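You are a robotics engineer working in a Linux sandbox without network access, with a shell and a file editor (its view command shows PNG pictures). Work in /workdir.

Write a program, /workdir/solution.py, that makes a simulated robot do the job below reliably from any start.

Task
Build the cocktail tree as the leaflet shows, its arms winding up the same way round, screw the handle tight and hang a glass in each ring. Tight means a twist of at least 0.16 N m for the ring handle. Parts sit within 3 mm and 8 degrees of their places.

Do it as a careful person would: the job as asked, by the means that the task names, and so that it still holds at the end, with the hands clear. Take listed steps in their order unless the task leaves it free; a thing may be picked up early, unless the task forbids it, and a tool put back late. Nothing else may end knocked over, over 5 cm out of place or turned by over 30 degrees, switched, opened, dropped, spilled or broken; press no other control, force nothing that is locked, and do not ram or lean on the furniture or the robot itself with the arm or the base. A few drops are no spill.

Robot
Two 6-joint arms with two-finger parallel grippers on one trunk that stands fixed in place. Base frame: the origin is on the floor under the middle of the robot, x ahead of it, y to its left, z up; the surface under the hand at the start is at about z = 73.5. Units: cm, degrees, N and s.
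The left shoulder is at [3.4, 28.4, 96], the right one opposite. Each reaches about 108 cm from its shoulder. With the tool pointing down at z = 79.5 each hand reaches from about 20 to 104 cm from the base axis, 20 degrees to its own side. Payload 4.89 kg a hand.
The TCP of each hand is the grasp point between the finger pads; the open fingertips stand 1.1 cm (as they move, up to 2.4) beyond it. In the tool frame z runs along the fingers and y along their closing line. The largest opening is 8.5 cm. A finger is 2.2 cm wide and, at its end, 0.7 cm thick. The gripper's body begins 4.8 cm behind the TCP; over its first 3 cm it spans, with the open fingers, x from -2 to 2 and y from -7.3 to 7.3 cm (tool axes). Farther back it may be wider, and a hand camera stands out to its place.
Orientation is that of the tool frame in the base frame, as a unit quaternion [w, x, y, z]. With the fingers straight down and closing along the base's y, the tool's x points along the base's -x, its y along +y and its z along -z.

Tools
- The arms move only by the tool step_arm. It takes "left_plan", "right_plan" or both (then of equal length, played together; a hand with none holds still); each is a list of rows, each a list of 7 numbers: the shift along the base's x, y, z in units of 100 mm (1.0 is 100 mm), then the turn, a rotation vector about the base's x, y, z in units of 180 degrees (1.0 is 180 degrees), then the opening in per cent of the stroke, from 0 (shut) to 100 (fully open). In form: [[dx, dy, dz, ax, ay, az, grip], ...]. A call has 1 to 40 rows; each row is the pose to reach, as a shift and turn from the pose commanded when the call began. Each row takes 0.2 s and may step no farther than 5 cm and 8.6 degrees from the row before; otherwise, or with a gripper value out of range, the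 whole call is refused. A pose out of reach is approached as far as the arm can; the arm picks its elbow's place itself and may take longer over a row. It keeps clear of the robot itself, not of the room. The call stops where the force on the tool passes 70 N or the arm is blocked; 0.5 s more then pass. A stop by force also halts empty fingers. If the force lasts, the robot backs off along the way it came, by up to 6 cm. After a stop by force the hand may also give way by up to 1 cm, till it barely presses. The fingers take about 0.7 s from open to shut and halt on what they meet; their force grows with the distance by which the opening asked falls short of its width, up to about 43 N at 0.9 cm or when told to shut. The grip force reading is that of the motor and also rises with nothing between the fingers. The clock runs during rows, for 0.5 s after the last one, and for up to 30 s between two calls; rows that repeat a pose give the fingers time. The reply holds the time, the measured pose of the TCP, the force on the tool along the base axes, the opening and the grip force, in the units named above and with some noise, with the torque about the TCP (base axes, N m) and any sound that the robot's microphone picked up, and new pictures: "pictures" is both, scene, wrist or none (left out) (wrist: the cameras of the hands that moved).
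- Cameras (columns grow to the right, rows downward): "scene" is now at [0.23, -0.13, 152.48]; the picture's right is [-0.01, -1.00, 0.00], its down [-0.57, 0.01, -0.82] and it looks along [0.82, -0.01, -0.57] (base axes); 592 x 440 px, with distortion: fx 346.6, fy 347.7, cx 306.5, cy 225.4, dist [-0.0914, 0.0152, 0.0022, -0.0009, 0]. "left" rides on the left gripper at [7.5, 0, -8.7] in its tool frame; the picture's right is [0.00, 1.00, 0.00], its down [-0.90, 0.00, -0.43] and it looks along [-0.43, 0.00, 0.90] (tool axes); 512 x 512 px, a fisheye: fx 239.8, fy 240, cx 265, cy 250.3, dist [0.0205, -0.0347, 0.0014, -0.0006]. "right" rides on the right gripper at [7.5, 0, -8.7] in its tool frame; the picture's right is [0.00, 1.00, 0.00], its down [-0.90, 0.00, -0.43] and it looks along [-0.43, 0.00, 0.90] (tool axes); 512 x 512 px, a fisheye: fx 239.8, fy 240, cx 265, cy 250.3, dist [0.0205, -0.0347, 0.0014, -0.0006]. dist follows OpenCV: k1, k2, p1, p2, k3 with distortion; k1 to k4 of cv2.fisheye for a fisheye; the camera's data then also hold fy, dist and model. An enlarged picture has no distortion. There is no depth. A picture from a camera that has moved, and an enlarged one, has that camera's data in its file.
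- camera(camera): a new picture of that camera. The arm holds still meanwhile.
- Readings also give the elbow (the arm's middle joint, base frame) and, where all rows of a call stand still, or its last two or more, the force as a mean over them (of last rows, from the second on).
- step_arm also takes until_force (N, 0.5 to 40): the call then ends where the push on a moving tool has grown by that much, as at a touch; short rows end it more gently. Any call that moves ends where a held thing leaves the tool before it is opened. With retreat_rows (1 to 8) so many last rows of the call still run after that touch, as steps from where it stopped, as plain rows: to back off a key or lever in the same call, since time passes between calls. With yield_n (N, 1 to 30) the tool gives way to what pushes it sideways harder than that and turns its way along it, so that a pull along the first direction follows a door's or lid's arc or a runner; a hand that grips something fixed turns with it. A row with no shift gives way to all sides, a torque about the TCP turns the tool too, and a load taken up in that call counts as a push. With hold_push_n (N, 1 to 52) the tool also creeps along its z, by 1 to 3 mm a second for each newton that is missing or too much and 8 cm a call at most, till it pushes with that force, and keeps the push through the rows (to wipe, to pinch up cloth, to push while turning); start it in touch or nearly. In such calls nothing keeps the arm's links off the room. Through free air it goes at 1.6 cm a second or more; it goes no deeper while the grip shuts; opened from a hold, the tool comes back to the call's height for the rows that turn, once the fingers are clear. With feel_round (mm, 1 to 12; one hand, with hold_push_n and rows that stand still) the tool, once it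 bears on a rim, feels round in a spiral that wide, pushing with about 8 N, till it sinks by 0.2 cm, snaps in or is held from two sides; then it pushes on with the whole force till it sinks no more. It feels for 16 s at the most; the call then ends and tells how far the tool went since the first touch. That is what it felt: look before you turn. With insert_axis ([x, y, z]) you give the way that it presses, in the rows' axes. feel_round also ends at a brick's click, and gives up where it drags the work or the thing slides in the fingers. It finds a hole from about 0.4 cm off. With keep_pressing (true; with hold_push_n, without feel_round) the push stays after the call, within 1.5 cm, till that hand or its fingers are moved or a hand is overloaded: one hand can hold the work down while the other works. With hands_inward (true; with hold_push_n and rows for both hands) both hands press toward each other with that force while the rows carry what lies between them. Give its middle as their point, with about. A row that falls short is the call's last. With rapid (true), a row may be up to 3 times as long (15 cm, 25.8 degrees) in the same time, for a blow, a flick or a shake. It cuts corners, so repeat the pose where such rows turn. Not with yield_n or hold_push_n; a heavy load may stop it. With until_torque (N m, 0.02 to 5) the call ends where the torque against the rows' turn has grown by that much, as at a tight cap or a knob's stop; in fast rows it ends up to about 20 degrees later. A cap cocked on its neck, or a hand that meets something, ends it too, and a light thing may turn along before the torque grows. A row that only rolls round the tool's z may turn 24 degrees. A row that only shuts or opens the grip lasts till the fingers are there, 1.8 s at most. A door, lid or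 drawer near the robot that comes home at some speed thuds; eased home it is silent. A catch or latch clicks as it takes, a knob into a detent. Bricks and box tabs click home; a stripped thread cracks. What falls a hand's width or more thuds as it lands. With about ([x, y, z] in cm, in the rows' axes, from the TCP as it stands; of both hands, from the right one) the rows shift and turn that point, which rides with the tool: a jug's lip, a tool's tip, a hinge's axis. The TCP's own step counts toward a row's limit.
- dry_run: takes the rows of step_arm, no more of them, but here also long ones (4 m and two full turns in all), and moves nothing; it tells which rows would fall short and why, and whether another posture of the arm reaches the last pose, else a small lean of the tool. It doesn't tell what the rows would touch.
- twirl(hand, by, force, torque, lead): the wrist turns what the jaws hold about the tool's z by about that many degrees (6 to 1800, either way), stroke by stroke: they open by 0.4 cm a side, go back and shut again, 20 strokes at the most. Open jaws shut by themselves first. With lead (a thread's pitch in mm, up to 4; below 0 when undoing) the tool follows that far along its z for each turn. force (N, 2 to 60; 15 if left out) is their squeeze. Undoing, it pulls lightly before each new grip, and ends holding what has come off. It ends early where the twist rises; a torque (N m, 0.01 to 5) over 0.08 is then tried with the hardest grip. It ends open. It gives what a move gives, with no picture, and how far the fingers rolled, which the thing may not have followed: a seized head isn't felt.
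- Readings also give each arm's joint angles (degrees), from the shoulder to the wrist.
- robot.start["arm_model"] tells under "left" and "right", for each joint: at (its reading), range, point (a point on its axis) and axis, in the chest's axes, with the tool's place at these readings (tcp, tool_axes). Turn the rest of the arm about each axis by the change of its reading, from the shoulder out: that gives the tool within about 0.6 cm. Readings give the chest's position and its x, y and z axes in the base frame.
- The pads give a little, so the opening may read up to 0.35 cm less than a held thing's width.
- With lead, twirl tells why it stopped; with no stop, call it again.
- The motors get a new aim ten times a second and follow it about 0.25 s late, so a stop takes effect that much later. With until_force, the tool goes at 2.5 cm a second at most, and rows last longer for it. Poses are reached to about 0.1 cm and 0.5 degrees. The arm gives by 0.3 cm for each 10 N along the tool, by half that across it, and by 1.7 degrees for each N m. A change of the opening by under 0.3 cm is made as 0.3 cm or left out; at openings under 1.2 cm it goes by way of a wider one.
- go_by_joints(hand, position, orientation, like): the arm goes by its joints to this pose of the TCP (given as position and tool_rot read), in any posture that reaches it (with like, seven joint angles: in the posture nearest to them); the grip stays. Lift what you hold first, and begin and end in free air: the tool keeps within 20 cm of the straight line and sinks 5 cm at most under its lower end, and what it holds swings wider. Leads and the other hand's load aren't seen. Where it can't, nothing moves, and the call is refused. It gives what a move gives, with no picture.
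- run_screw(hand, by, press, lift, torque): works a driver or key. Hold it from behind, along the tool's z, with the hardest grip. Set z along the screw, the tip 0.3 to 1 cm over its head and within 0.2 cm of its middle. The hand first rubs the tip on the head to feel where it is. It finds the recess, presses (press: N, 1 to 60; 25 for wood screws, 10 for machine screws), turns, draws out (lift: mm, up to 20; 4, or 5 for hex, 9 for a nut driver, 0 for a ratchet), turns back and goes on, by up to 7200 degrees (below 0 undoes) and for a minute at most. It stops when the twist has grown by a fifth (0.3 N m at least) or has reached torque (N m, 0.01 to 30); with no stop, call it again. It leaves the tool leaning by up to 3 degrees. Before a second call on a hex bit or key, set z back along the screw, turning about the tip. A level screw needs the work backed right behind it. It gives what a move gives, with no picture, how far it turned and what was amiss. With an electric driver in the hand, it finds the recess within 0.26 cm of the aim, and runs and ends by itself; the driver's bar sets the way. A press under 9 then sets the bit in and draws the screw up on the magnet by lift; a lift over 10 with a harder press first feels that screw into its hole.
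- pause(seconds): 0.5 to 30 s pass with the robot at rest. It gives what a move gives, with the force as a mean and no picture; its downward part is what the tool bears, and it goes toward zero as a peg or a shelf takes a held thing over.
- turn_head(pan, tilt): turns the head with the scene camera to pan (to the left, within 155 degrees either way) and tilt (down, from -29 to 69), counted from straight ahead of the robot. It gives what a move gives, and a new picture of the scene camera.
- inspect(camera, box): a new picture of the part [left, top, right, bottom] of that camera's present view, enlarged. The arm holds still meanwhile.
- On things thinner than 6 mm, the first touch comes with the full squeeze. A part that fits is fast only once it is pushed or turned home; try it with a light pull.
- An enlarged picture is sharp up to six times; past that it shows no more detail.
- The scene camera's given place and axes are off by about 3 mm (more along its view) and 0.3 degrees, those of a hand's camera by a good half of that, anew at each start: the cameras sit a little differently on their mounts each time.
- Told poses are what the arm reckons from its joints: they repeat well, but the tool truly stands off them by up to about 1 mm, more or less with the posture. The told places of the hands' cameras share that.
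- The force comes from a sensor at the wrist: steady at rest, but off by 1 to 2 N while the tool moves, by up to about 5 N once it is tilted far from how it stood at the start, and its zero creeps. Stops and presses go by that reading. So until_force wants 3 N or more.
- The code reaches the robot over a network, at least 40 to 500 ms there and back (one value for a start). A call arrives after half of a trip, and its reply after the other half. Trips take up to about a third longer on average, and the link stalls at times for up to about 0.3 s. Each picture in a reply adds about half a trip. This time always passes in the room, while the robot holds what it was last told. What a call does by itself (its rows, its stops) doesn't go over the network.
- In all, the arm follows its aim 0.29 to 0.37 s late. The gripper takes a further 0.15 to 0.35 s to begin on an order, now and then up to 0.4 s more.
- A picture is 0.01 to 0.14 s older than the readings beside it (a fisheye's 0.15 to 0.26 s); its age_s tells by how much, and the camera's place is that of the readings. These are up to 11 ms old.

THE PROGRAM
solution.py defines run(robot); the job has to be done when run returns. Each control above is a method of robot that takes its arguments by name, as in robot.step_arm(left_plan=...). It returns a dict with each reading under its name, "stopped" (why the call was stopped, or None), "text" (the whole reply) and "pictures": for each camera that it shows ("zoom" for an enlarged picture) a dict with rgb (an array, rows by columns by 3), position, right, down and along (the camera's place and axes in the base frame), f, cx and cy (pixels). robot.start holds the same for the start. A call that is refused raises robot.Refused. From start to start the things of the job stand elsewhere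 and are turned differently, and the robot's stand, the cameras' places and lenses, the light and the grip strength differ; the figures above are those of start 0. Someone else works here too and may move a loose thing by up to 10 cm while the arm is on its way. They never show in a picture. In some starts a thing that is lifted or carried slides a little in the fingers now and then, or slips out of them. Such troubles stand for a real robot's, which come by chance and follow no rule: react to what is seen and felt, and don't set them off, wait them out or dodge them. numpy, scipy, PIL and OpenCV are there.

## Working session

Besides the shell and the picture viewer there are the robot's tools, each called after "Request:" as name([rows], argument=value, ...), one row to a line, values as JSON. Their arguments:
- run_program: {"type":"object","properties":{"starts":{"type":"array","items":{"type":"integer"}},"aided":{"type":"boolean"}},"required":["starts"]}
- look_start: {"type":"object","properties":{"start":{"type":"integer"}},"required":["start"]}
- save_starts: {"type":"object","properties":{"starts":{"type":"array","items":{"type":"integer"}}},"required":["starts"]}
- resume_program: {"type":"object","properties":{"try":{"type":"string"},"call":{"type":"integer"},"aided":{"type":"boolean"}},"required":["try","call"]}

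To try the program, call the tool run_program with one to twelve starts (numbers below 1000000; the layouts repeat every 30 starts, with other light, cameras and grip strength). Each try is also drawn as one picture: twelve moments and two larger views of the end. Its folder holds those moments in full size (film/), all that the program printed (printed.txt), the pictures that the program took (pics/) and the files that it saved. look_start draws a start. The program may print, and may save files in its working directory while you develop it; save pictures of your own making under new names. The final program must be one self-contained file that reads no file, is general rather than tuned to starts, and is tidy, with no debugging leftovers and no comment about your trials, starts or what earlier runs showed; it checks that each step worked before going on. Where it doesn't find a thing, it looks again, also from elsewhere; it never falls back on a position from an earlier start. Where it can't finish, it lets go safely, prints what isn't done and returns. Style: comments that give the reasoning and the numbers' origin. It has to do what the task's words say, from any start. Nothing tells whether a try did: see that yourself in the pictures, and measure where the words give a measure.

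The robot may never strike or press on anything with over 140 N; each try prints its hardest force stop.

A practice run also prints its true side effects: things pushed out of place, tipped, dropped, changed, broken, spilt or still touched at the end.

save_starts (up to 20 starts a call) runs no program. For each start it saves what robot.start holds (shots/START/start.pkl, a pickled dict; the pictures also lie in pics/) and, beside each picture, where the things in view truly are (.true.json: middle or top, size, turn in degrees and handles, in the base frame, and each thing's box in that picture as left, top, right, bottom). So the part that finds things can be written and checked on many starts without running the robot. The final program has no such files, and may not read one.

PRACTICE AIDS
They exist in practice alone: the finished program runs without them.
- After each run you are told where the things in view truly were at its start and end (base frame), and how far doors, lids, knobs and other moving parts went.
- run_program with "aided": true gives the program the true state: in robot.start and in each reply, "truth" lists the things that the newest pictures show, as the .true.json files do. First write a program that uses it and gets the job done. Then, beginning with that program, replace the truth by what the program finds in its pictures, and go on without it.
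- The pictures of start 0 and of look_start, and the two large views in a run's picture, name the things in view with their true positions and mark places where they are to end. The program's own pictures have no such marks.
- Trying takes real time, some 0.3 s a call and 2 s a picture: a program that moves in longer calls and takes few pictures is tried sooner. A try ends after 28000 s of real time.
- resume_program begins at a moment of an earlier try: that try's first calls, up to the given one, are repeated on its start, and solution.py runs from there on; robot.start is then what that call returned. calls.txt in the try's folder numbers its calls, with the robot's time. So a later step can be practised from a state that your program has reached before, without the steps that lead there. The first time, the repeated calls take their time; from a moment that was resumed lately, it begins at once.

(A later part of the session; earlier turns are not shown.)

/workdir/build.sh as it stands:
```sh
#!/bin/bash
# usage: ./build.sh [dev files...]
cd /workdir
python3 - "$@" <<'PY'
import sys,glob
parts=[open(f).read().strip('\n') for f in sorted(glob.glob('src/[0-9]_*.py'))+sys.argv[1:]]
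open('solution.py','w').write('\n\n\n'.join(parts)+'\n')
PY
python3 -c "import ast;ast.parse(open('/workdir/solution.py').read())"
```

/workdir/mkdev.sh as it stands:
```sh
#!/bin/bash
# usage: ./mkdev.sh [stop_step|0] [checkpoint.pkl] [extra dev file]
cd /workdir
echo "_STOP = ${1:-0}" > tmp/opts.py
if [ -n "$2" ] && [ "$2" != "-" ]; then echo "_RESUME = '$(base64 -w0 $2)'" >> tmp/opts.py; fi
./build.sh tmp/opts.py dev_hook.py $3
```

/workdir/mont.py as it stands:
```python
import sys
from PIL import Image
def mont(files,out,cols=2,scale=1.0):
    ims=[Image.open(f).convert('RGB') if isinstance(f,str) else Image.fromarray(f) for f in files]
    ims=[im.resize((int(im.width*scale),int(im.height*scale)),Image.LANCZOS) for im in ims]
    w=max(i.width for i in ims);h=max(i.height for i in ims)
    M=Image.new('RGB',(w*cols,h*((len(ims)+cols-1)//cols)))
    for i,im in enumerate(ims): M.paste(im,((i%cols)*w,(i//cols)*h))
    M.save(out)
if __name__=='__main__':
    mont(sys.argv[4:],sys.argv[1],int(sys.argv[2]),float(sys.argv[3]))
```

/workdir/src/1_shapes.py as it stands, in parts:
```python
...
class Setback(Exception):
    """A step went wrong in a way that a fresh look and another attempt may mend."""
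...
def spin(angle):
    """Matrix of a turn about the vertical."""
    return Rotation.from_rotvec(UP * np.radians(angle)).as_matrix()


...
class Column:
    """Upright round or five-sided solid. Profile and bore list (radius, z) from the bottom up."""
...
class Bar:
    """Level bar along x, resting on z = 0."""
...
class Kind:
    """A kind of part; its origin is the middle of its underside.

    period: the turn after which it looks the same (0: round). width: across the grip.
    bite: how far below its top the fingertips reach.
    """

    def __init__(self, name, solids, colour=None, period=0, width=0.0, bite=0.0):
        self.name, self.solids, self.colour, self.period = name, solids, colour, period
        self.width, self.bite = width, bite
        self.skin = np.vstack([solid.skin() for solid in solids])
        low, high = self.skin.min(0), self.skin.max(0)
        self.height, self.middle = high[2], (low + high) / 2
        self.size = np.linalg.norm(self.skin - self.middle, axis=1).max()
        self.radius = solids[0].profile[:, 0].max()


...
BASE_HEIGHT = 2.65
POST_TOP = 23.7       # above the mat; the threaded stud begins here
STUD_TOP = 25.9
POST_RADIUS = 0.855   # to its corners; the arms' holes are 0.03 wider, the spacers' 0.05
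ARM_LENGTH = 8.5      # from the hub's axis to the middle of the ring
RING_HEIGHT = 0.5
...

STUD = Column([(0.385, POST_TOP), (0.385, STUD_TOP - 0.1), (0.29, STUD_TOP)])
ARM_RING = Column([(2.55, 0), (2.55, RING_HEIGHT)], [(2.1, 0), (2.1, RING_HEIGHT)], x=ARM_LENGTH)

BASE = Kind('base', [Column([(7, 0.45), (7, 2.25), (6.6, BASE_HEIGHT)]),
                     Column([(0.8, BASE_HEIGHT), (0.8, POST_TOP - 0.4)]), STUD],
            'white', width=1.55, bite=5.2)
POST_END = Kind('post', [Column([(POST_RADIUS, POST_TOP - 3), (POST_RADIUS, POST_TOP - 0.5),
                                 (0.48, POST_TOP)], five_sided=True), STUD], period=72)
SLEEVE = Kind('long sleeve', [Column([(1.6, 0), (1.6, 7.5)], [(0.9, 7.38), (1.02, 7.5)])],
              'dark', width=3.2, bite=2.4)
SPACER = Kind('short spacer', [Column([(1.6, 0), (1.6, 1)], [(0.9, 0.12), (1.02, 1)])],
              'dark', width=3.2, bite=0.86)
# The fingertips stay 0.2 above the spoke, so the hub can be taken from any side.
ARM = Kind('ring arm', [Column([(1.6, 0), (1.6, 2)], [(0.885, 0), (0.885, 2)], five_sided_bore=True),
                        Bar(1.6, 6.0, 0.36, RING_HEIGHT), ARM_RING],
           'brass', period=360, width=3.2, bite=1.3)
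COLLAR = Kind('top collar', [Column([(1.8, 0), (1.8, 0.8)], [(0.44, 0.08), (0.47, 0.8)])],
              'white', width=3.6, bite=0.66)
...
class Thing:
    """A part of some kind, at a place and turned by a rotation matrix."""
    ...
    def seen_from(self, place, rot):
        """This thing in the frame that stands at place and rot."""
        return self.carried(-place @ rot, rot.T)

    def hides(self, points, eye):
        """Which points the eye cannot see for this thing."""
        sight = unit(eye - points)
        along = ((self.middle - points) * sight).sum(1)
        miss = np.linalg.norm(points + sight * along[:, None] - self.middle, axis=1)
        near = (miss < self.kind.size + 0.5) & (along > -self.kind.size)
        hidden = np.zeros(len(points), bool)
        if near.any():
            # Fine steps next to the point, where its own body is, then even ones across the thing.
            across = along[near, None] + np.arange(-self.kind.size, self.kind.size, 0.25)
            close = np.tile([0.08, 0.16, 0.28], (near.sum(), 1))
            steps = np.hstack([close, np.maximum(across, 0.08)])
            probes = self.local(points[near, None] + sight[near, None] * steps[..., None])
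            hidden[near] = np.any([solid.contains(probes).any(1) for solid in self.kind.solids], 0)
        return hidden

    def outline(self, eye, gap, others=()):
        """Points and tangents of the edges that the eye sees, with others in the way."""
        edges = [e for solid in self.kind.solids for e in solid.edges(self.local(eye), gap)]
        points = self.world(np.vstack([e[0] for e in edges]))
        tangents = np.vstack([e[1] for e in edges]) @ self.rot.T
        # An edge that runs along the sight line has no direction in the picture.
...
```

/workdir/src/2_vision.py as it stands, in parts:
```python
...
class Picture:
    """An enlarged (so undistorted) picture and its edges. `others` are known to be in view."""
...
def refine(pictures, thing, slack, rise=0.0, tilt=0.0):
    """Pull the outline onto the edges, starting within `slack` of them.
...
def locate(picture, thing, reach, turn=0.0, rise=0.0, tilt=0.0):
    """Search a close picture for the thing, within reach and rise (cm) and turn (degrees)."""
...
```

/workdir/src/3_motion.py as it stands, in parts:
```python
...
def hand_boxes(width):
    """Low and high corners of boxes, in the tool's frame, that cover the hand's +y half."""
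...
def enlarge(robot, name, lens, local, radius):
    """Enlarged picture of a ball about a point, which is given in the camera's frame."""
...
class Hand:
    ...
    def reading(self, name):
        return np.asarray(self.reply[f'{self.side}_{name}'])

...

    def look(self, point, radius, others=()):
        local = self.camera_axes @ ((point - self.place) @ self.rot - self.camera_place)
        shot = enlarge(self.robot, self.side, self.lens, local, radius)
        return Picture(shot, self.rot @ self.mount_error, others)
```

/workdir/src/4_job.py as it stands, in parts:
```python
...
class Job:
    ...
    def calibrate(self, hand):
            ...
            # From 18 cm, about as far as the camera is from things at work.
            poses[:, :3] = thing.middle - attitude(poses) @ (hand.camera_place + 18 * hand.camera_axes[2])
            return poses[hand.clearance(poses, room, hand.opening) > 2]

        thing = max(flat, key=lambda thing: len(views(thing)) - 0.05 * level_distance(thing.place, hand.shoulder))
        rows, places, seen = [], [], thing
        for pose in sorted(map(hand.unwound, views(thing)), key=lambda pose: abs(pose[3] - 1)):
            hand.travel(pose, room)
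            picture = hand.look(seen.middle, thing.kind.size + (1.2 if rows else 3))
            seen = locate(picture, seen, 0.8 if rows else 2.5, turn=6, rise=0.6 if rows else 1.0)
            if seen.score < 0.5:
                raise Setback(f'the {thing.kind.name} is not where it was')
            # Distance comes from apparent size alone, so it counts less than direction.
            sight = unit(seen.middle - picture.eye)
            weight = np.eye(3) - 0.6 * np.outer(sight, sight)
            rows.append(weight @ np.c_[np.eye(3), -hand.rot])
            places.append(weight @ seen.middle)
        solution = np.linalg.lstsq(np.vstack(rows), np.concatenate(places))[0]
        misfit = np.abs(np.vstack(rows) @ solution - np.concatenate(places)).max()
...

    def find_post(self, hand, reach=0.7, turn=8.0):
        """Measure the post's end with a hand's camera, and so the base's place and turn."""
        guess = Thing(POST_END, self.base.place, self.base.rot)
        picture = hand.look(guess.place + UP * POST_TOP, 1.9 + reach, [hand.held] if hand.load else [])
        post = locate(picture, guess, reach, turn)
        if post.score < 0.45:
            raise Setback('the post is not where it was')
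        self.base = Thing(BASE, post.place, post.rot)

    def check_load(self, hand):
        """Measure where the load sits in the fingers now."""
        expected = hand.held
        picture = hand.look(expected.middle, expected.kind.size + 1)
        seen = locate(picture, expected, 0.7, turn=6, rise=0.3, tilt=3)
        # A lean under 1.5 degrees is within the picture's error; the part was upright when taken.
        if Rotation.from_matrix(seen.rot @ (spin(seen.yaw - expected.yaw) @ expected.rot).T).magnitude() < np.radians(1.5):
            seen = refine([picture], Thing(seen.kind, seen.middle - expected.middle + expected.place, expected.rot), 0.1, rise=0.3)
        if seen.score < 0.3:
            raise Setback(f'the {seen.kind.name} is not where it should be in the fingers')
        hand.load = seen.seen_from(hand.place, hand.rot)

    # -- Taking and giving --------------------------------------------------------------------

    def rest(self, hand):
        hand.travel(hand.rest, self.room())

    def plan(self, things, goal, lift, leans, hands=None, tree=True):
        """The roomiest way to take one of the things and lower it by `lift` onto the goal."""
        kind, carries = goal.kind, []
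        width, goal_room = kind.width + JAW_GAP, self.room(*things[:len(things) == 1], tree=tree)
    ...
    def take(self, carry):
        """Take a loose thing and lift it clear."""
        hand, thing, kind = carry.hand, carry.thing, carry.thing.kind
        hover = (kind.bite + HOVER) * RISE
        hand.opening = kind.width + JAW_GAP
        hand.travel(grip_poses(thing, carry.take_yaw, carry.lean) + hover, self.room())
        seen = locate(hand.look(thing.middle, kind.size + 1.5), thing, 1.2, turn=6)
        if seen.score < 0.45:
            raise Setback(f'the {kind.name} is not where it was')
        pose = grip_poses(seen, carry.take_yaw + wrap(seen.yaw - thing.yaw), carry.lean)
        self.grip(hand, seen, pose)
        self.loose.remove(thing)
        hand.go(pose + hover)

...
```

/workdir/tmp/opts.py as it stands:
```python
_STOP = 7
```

```bash
cd /workdir && ./mkdev.sh 0 && cat > show.sh <<'EOF'
#!/bin/bash
# usage: ./show.sh RUN [pattern]  -- compact log
grep -E "${2:-STEP|SEE|until_|SOUND|Setback|Error|stopped|not |again|END|mount|SCREW}" runs/$1/printed.txt | sed -e 's/truth-err.*//' -e "s/{'until_force': /{uf/" -e 's/  */ /g' | cut -c1-${3:-170}
EOF
chmod +x show.sh
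```

```text
(no output)
```

Request:
run_program(starts=[0])

```text
start 0: the program ran to its end; ended at 199 s after 93 calls; force stops 0; side effects: tree arm2 is still touched; picture: runs/012_start0/film.png
truly, at the start (base frame, cm): long sleeve middle [90.3, -4.5, 78.1], turned -90.0 degrees; ring arm middle [90.8, 27.2, 75.4], turned 90.0 degrees; cordial glass middle [90.8, -18.0, 79.4], turned -90.0 degrees; short spacer middle [82.8, -4.0, 74.9], turned -90.0 degrees; ring arm middle [81.8, 27.2, 75.4], turned 90.0 degrees; cordial glass middle [90.8, -28.0, 79.4], turned -90.0 degrees; short spacer middle [75.8, -4.0, 74.9], turned -90.0 degrees; ring arm middle [72.8, 27.2, 75.4], turned 90.0 degrees; cordial glass middle [81.3, -18.5, 79.4], turned -90.0 degrees; short spacer middle [75.8, -10.5, 74.9], turned -90.0 degrees; ring arm middle [87.8, 42.2, 75.4], turned 90.0 degrees; cordial glass middle [81.3, -28.5, 79.4], turned -90.0 degrees; short spacer middle [82.8, -10.5, 74.9], turned -90.0 degrees; ring arm middle [78.8, 42.2, 75.4], turned 90.0 degrees; cordial glass middle [72.3, -23.0, 79.4], turned -90.0 degrees; top collar middle [90.3, -11.0, 74.8], turned -90.0 degrees
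truly, at the end (base frame, cm): long sleeve middle [83.6, 10.5, 80.8], turned -80.0 degrees; ring arm middle [90.8, 27.2, 75.4], turned 90.0 degrees; cordial glass middle [90.8, -18.0, 79.4], turned -90.0 degrees; short spacer middle [82.8, -4.0, 74.9], turned -90.0 degrees; ring arm middle [81.8, 27.2, 75.4], turned 90.0 degrees; cordial glass middle [90.8, -28.0, 79.4], turned -90.0 degrees; short spacer middle [75.8, -4.0, 74.9], turned -90.0 degrees; ring arm middle [79.1, 9.2, 101.7], turned -166.0 degrees; cordial glass middle [81.3, -18.5, 79.4], turned -90.0 degrees; short spacer middle [75.8, -10.5, 74.9], turned -90.0 degrees; ring arm middle [87.8, 42.2, 75.4], turned 90.0 degrees; cordial glass middle [81.3, -28.5, 79.4], turned -90.0 degrees; short spacer middle [82.8, -10.5, 74.9], turned -90.0 degrees; ring arm middle [78.8, 42.2, 75.4], turned 90.0 degrees; cordial glass middle [72.3, -23.0, 79.4], turned -90.0 degrees; top collar middle [90.3, -11.0, 74.8], turned -90.0 degrees
 w3.17 stopped in row 6 (left hand): FORCE;  on the row's line, as far along as the tool got
  c81 l [  83.11    9.43  104.02 -118.81  -51.08] n2  e[ 0.1  -0.07 -0.02] F[ 1.9 -0.7 -1.2] T[0.15 0.14 0.23] w3.17 
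  c82 l [  84.51   11.97  104.02 -118.81  -51.08] n4  e[-0.01  0.04 -0.02] F[ 1.6 -0.9 -0.9] T[0.14 0.11 0.23] w3.17 
  c83 SEE ring arm [ 85.03  13.15 101.07] yaw -162.1 tilt 2.1 score 0.41 moved [ 0.01  0.11 -0.  ] 0.4 truth-err 
  c84 SEE post [83.69 10.5  74.49] yaw -162.2 tilt 0.0 score 0.52 moved [0.04 0.06 0.  ] 0.6 truth-err 
  c85 l [  83.15    9.37  104.01 -118.42  -51.08] n4  e[-0.01 -0.02  0.04] F[ 2.3 -0.5 -1.1] T[0.11 0.19 0.24] w3.17 
  c86 l [  83.15    9.37   87.06 -118.42  -51.08] n22 {'until_force': 7} e[-0.04  0.1  13.99] F[ 0.9 -0.5 -0.5] T[0.15 0.15 0.21] w3.17 stopped in row 6 (left hand): FORCE;  on the row's line, as far along as the tool got
  c87 l [  83.15    9.37  104.01 -118.42  -51.08] n2  e[-0.03 -0.04  0.06] F[ 2.1 -0.8 -1.2] T[0.15 0.16 0.24] w3.17 
  c88 l [  84.53   11.92  104.01 -118.42  -51.08] n4  e[ 0.   -0.09  0.03] F[ 1.7 -1.  -1.4] T[0.19 0.1  0.26] w3.17 
  c89 SEE ring arm [ 85.06  12.89 101.18] yaw -163.3 tilt 2.1 score 0.38 moved [-0.02 -0.07  0.06] -1.0 truth-err 
  c90 SEE post [83.69 10.49 74.49] yaw -162.2 tilt 0.0 score 0.56 moved [-0.   -0.01  0.  ] -0.1 truth-err 
  c91 l [  83.16    9.43  103.94 -118.19  -51.08] n4  e[ 0.04 -0.06 -0.  ] F[ 1.8 -0.6 -1.3] T[0.13 0.13 0.21] w3.17 
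  c92 l [  83.16    9.43   86.99 -118.19  -51.08] n22 {'until_force': 7} e[-0.01  0.02 14.16] F[ 1.5 -0.5 -0.8] T[0.09 0.11 0.18] w3.17 stopped in row 6 (left hand): FORCE;  on the row's line, as far along as the tool got
  c93 l [  83.16    9.43  103.94 -118.19  -51.08] n2  e[ 0.03 -0.03 -0.18] F[ 2.1 -0.7 -1.1] T[0.14 0.17 0.24] w3.17 
Traceback (most recent call last):
  File "solution.py", line 1190, in run
    try: _run(_Proxy(robot))
         ~~~~^^^^^^^^^^^^^^^
  File "solution.py", line 1094, in run
    Job(robot).build()
    ~~~~~~~~~~~~~~~~^^
  File "solution.py", line 1090, in build
    self.attempt(self.thread, part)
    ~~~~~~~~~~~~^^^^^^^^^^^^^^^^^^^
  File "solution.py", line 1170, in _attempt2
    r = _attempt(self, step, *a)
  File "solution.py", line 1082, in attempt
    step(*arguments)
    ~~~~^^^^^^^^^^^^
  File "solution.py", line 1076, in thread
    raise Setback(f'the {kind.name} does not go down the post')
<run_path>.Setback: the ring arm does not go down the post
END calls 93 clock 199 real 274
```

```bash
cd /workdir; ./show.sh 012_start0 | tail -n +17 | head -30; cd runs/012_start0; python3 ../../mont.py ../../tmp/m.png 3 1 $(ls ov_*.jpg | tail -7 | head -6)
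```

```text
 mount [ 0.07 -0.06 -0.11] mat 74.49 head [-0.84 0.5 0.49]
STEP 4 draw_base_near [call 35, clock 77, real 81]
 c38 SEE post [87.43 9.03 74.49] yaw -17.9 tilt 0.0 score 0.69 moved [ 0.05 -0.22 0. ] -17.9 
 c41 l [ 86.44 8.3 97.55 -143.85 -52. ] n8 {uf4.0} e[-0.02 0.03 0.01] F[ 2. -1.8 -0.1] T[0.21 0.19 0.37] w3.79 
 c44 l [ 82.72 9.79 97.04 -143.81 -51.7 ] n2 {uf7} e[ 0.01 -0.05 0.48] F[ 2.3 -0.3 -9.8] T[0.11 0.13 0.34] w1.56 stopped in row 2 (left hand): FORCE; on the row's line, a
STEP 5 thread long sleeve [call 47, clock 105, real 118]
 c52 SEE long sleeve [90.32 -4.43 74.49] yaw 0.0 tilt 0.0 score 0.96 moved [-0.29 -0.01 -0. ] 0.0 
 c54 r [ 89.26 -3.96 81.89 156. -52. ] n4 {uf4.0} e[0.02 0.03 0.06] F[0.9 0.1 0.3] T[-0.02 0.09 -0.04] w5.45 
 c58 SEE long sleeve [ 86.59 9.99 101.04] yaw 12.0 tilt 0.5 score 0.85 moved [0.04 0.13 0.03] -0.0 
 c59 SEE post [83.59 10.51 74.49] yaw -162.1 tilt 0.0 score 0.72 moved [-0.13 0.02 0. ] -0.2 
 c61 r [ 82.47 10.65 83.96 168.15 -52.15] n31 {uf7} e[ 0.01 -0.01 0.53] F[ 0.8 -0.3 0. ] T[ 0. -0.03 0.03] w3.07 stopped in row 31 (right hand): FORCE; on the row's line,
STEP 6 thread ring arm [call 65, clock 150, real 186]
 c70 SEE ring arm [72.88 22.58 74.49] yaw 90.0 tilt 0.0 score 0.66 moved [ 0.15 -0.18 -0. ] 0.2 
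 c72 l [ 72.02 23.35 77.49 138.02 -52. ] n3 {uf4.0} e[-0.04 -0.01 0.04] F[ 0.4 -2.9 0.2] T[0.27 0.05 0.3 ] w5.45 
 c77 SEE ring arm [ 84.75 13.29 101.12] yaw -157.5 tilt 2.0 score 0.41 moved [-0. 0.04 0.14] 4.3 
 c78 SEE post [83.65 10.45 74.49] yaw -162.8 tilt 0.0 score 0.48 moved [ 0.06 -0.06 0. ] -0.7 
 c80 l [ 83.11 9.43 87.07 -118.81 -51.08] n22 {uf7} e[-0.07 0.03 13.92] F[ 1.4 -0.7 -0.5] T[0.18 0.1 0.24] w3.17 stopped in row 6 (left hand): FORCE; on the row's line, a
 c83 SEE ring arm [ 85.03 13.15 101.07] yaw -162.1 tilt 2.1 score 0.41 moved [ 0.01 0.11 -0. ] 0.4 
 c84 SEE post [83.69 10.5 74.49] yaw -162.2 tilt 0.0 score 0.52 moved [0.04 0.06 0. ] 0.6 
 c86 l [ 83.15 9.37 87.06 -118.42 -51.08] n22 {uf7} e[-0.04 0.1 13.99] F[ 0.9 -0.5 -0.5] T[0.15 0.15 0.21] w3.17 stopped in row 6 (left hand): FORCE; on the row's line, a
 c89 SEE ring arm [ 85.06 12.89 101.18] yaw -163.3 tilt 2.1 score 0.38 moved [-0.02 -0.07 0.06] -1.0 
 c90 SEE post [83.69 10.49 74.49] yaw -162.2 tilt 0.0 score 0.56 moved [-0. -0.01 0. ] -0.1 
 c92 l [ 83.16 9.43 86.99 -118.19 -51.08] n22 {uf7} e[-0.01 0.02 14.16] F[ 1.5 -0.5 -0.8] T[0.09 0.11 0.18] w3.17 stopped in row 6 (left hand): FORCE; on the row's line, 
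 raise Setback(f'the {kind.name} does not go down the post')
<run_path>.Setback: the ring arm does not go down the post
END calls 93 clock 199 real 274
```

View /workdir/tmp/m.png

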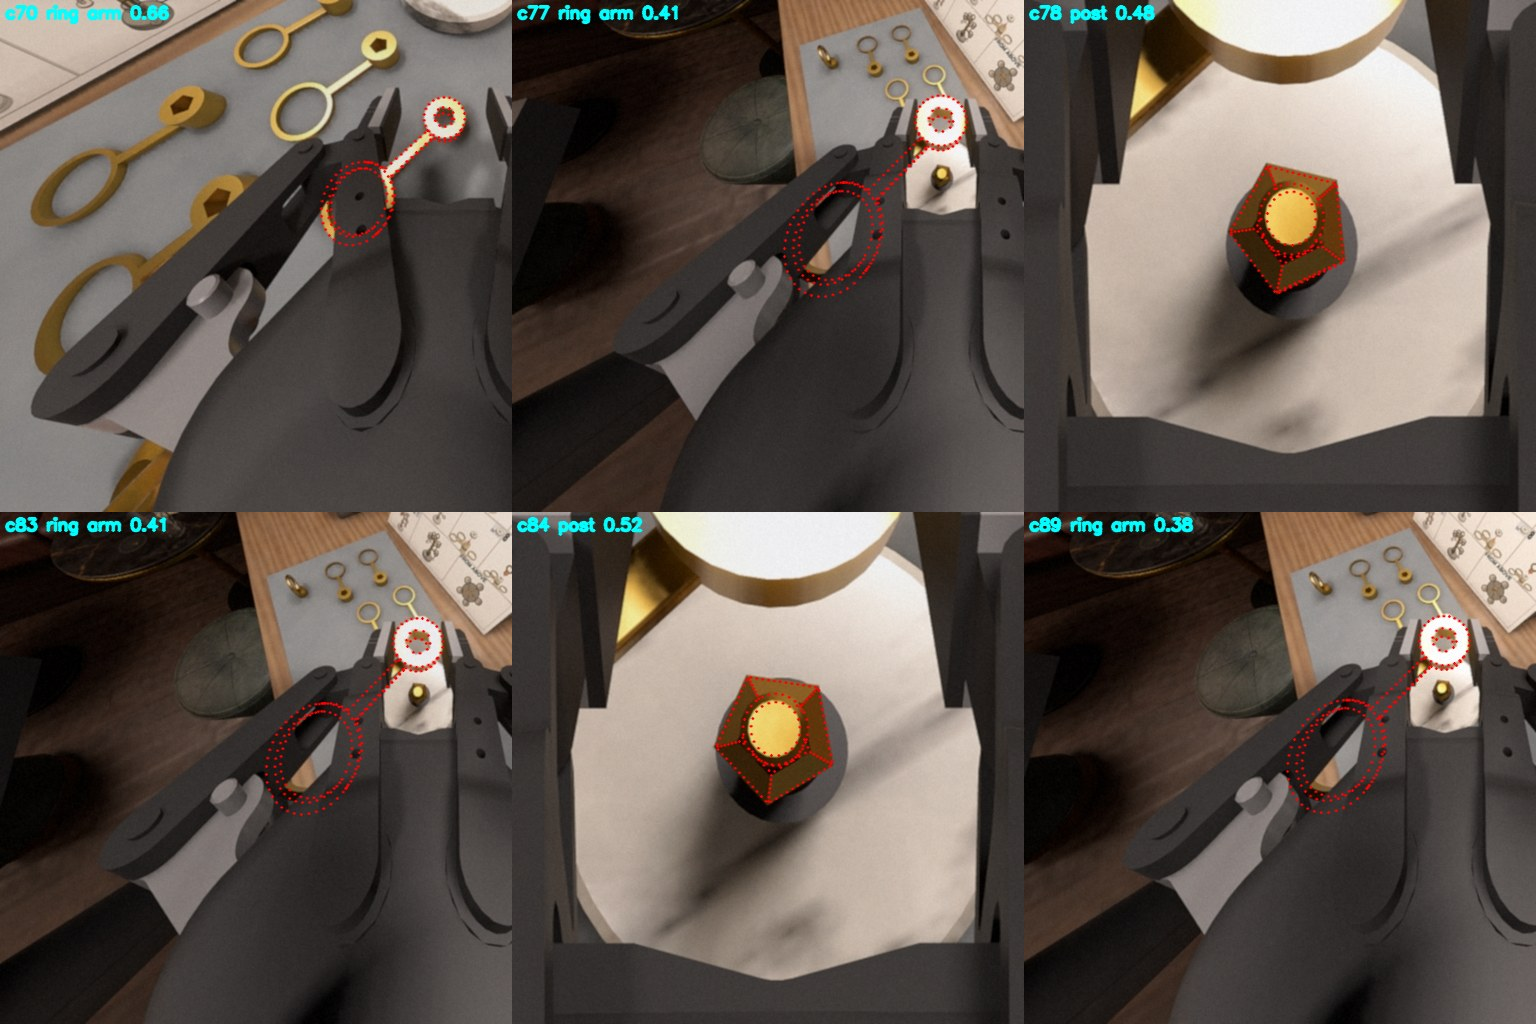

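```bash
cd /workdir && python3 - <<'EOF'
s=open('src/1_shapes.py').read()
s=s.replace('''    bite: how far below its top the fingertips reach.
    """

    def __init__(self, name, solids, colour=None, period=0, width=0.0, bite=0.0):
        self.name, self.solids, self.colour, self.period = name, solids, colour, period
        self.width, self.bite = width, bite
''','''    bite: how far below its top the fingertips reach. detail: the piece that close-ups show.
    """

    def __init__(self, name, solids, colour=None, period=0, width=0.0, bite=0.0, detail=None):
        self.name, self.solids, self.colour, self.period = name, solids, colour, period
        self.width, self.bite, self.detail = width, bite, detail or self
''')
a=s.index("STUD = Column");b=s.index("SLEEVE = Kind")
s=s[:a]+'''STUD = Column([(0.385, POST_TOP), (0.385, STUD_TOP - 0.1), (0.29, STUD_TOP)])
ARM_HUB = Column([(1.6, 0), (1.6, 2)], [(0.885, 0), (0.885, 2)], five_sided_bore=True)
ARM_RING = Column([(2.55, 0), (2.55, RING_HEIGHT)], [(2.1, 0), (2.1, RING_HEIGHT)], x=ARM_LENGTH)

POST_END = Kind('post', [Column([(POST_RADIUS, POST_TOP - 0.5), (0.48, POST_TOP)], five_sided=True), STUD],
                period=72)
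HUB = Kind('hub', [ARM_HUB, Bar(1.6, 2.6, 0.36, RING_HEIGHT)], period=360)

BASE = Kind('base', [Column([(7, 0.45), (7, 2.25), (6.6, BASE_HEIGHT)]),
                     Column([(0.8, BASE_HEIGHT), (0.8, POST_TOP - 0.4)]), STUD],
            'white', width=1.55, bite=5.2, detail=POST_END)
'''+s[b:]
a=s.index("ARM = Kind");b=s.index("COLLAR = Kind")
s=s[:a]+'''ARM = Kind('ring arm', [ARM_HUB, Bar(1.6, 6.0, 0.36, RING_HEIGHT), ARM_RING],
           'brass', period=360, width=3.2, bite=1.3, detail=HUB)
'''+s[b:]
open('src/1_shapes.py','w').write(s)

s=open('src/3_motion.py').read()
a=s.index("    def look(self")
s=s[:a]+'''    def hides(self, points, eye):
        """Which points the hand's own camera cannot see for the fingers."""
        low, high = (corners[:-1] for corners in hand_boxes(self.reading('width') + 0.2))
        start, ends = (eye - self.place) @ self.rot, (points - self.place) @ self.rot
        ends[:, 1] = np.abs(ends[:, 1])
        # Where, from the eye (0) to the point (1), a sight line crosses each pair of a box's faces.
        crossings = (np.array([low, high])[:, None] - start) / (ends - start + 1e-9)[:, None]
        return (crossings.min(0).max(2) < np.minimum(crossings.max(0).min(2), 1)).any(1)

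    def look(self, point, radius, others=()):
        local = self.camera_axes @ ((point - self.place) @ self.rot - self.camera_place)
        shot = enlarge(self.robot, self.side, self.lens, local, radius)
        return Picture(shot, self.rot @ self.mount_error, [self, *others])

    def measure(self, thing, reach, turn=6.0, rise=0.0, tilt=0.0, others=()):
        """The thing as a close-up shows it, and that picture."""
        detail = Thing(thing.kind.detail, thing.place, thing.rot)
        picture = self.look(detail.middle, detail.kind.size + reach, others)
        seen = locate(picture, detail, reach, turn, rise, tilt)
        return Thing(thing.kind, seen.place, seen.rot, seen.score), picture
'''
open('src/3_motion.py','w').write(s)

s=open('src/4_job.py').read()
s=s.replace("""            picture = hand.look(seen.middle, thing.kind.size + (1.2 if rows else 3))
            seen = locate(picture, seen, 0.8 if rows else 2.5, turn=6, rise=0.6 if rows else 1.0)
""","""            seen, picture = hand.measure(seen, 1.0 if rows else 2.5, rise=0.6 if rows else 1.0)
""")
a=s.index("    def find_post");b=s.index("    # -- Taking and giving")
s=s[:a]+'''    def find_post(self, hand, reach=0.7, turn=8.0):
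        """Measure the post's end with a hand's camera, and so the base's place and turn."""
        base, _ = hand.measure(self.base, reach, turn, others=[hand.held] if hand.load else [])
        if base.score < 0.4:
            raise Setback('the post is not where it was')
        self.base = base

    def check_load(self, hand):
        """Measure where the load sits in the fingers now."""
        expected = hand.held
        seen, picture = hand.measure(expected, 0.7, rise=0.3, tilt=3)
        if seen.score < 0.3:
            raise Setback(f'the {seen.kind.name} is not where it should be in the fingers')
        # It was upright when taken, and a tilt under 1.5 degrees is within the picture's error.
        if seen.rot[:, 2] @ expected.rot[:, 2] > np.cos(np.radians(1.5)):
            rot = spin(seen.yaw - expected.yaw) @ expected.rot
            steady = refine([picture], Thing(seen.kind.detail, seen.middle - rot @ seen.kind.middle, rot), 0.1, rise=0.3)
            seen = Thing(seen.kind, steady.place, steady.rot)
        hand.load = seen.seen_from(hand.place, hand.rot)

'''+s[b:]
s=s.replace("        seen = locate(hand.look(thing.middle, kind.size + 1.5), thing, 1.2, turn=6)\n","        seen, _ = hand.measure(thing, 1.2)\n")
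open('src/4_job.py','w').write(s)
EOF
./mkdev.sh 0 runs/012_start0/ck_065.pkl
```

```text
(no output)
```

Request:
resume_program(try="012_start0", call=65)

```text
start 0: the program ran to its end; ended at 471 s after 148 calls; force stops 0; side effects: none; picture: runs/013_start0/film.png
truly, at the start (base frame, cm): long sleeve middle [90.3, -4.5, 78.1], turned -90.0 degrees; ring arm middle [90.8, 27.2, 75.4], turned 90.0 degrees; cordial glass middle [90.8, -18.0, 79.4], turned -90.0 degrees; short spacer middle [82.8, -4.0, 74.9], turned -90.0 degrees; ring arm middle [81.8, 27.2, 75.4], turned 90.0 degrees; cordial glass middle [90.8, -28.0, 79.4], turned -90.0 degrees; short spacer middle [75.8, -4.0, 74.9], turned -90.0 degrees; ring arm middle [72.8, 27.2, 75.4], turned 90.0 degrees; cordial glass middle [81.3, -18.5, 79.4], turned -90.0 degrees; short spacer middle [75.8, -10.5, 74.9], turned -90.0 degrees; ring arm middle [87.8, 42.2, 75.4], turned 90.0 degrees; cordial glass middle [81.3, -28.5, 79.4], turned -90.0 degrees; short spacer middle [82.8, -10.5, 74.9], turned -90.0 degrees; ring arm middle [78.8, 42.2, 75.4], turned 90.0 degrees; cordial glass middle [72.3, -23.0, 79.4], turned -90.0 degrees; top collar middle [90.3, -11.0, 74.8], turned -90.0 degrees
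truly, at the end (base frame, cm): long sleeve middle [83.6, 10.4, 80.8], turned -80.0 degrees; ring arm middle [90.8, 27.2, 75.4], turned 90.0 degrees; cordial glass middle [90.8, -18.0, 79.4], turned -90.0 degrees; short spacer middle [83.5, 10.4, 93.0], turned -79.0 degrees; ring arm middle [86.4, 14.3, 94.5], turned 53.0 degrees; cordial glass middle [90.8, -28.0, 79.4], turned -90.0 degrees; short spacer middle [83.6, 10.5, 87.0], turned -81.0 degrees; ring arm middle [79.1, 9.0, 85.5], turned -162.0 degrees; cordial glass middle [81.3, -18.5, 79.4], turned -90.0 degrees; short spacer middle [83.6, 10.4, 90.0], turned -76.0 degrees; ring arm middle [88.0, 8.9, 91.5], turned -19.0 degrees; cordial glass middle [81.3, -28.5, 79.4], turned -90.0 degrees; short spacer middle [83.6, 10.5, 96.1], turned -81.0 degrees; ring arm middle [83.6, 5.8, 88.5], turned -90.0 degrees; cordial glass middle [72.3, -23.0, 79.4], turned -90.0 degrees; top collar middle [90.3, -11.0, 74.8], turned -90.0 degrees
9.9   80.29 156.   -52.  ] n2  e[-0.01 -0.01 -0.03] F[0.8 0.3 0.4] T[-0.02  0.13 -0.08] w3.07 
  c202 r [ 85.31  10.17 103.51 167.74 -52.01] n18  e[-0.01  0.   -0.02] F[ 0.9 -0.8  0. ] T[0.05 0.07 0.05] w3.07 
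  c203 SEE short spacer [ 86.63  10.05 101.05] yaw 11.3 tilt 0.9 score 0.86 moved [ 0.15  0.15 -0.02] -0.0 truth-err 
  c204 SEE post [83.58 10.58 74.49] yaw -162.0 tilt 0.0 score 0.51 moved [-0.07  0.05  0.  ] 0.2 truth-err 
  c205 r [ 82.27  10.69 103.53 167.74 -52.01] n4  e[ 0.02 -0.01 -0.05] F[ 1.1 -0.1 -0.1] T[ 0.    0.09 -0.04] w3.07 
  c206 r [ 82.27  10.69  97.58 167.74 -52.01] n8 {'until_force': 7} e[-0.04  0.01  0.49] F[0.8 0.5 1.2] T[-0.04  0.06 -0.03] w3.07 stopped in row 8 (right hand): FORCE;  on the row's line, as far along as the tool got
  c207 r [ 82.23  10.7   98.07 167.68 -52.16] n2  e[ 0.   -0.01 -0.03] F[0.2 1.2 0.5] T[-0.1   0.06 -0.14] w5.45 
  c208 r [ 78.48  11.5  101.55 167.68 -52.16] n3  e[ 0.09 -0.02 -0.05] F[ 1.6 -0.4 -0.5] T[-0.01  0.07  0.  ] w5.45 
  c210 r [ 47.99 -55.99 104.     0.     0.  ] n26  e[ 0.02  0.01 -0.03] F[ 0.4 -0.7 -0.2] T[ 0.11  0.08 -0.01] w5.45 
STEP 14 thread ring arm  [call 210, clock 470, real 699]
  c213 STOCK 3.7s arm(90.9,22.8|0.61) han(69.6,43.8|0.68) col(90.5,-11.0|0.71) gla(91.3,-28.1|0.57) gla(81.7,-18.6|0.57) gla(72.6,-23.2|0.57) gla(91.3,-18.1|0.55) gla(81.8,-28.8|0.54)
Traceback (most recent call last):
  File "solution.py", line 1207, in run
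    try: _run(_Proxy(robot))
         ~~~~^^^^^^^^^^^^^^^
  File "solution.py", line 1110, in run
    Job(robot).build()
    ~~~~~~~~~~~~~~~~^^
  File "solution.py", line 1106, in build
    self.attempt(self.thread, part)
    ~~~~~~~~~~~~^^^^^^^^^^^^^^^^^^^
  File "solution.py", line 1187, in _attempt2
    r = _attempt(self, step, *a)
  File "solution.py", line 1098, in attempt
    step(*arguments)
    ~~~~^^^^^^^^^^^^
  File "solution.py", line 1078, in thread
    self.take(carry)
    ~~~~~~~~~^^^^^^^
  File "solution.py", line 999, in take
    hand.travel(grip_poses(thing, carry.take_yaw, carry.lean) + hover, self.room())
    ~~~~~~~~~~~^^^^^^^^^^^^^^^^^^^^^^^^^^^^^^^^^^^^^^^^^^^^^^^^^^^^^^^^^^^^^^^^^^^^
  File "solution.py", line 781, in travel
    self.go(*self.route(goal, room), pace=FAST if self.load is None else STEADY)
             ~~~~~~~~~~^^^^^^^^^^^^
  File "solution.py", line 745, in route
    raise Setback(f'the {self.side} hand finds no clear way')
<run_path>.Setback: the left hand finds no clear way
END calls 213 clock 470 real 706
```

```bash
cd /workdir && ls && wc -l src/*.py
```

```text
build.sh
dev_hook.py
devlib.py
kin.py
lib_dev.py
measure.py
measure2.py
measure3.py
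mkdev.sh
mont.py
pics
runs
shots
show.sh
solution.py
src
start0
t_close.py
t_dbg.py
t_kin.py
t_plan.py
t_survey.py
tmp
  289 src/1_shapes.py
  227 src/2_vision.py
  296 src/3_motion.py
  294 src/4_job.py
 1106 total
```

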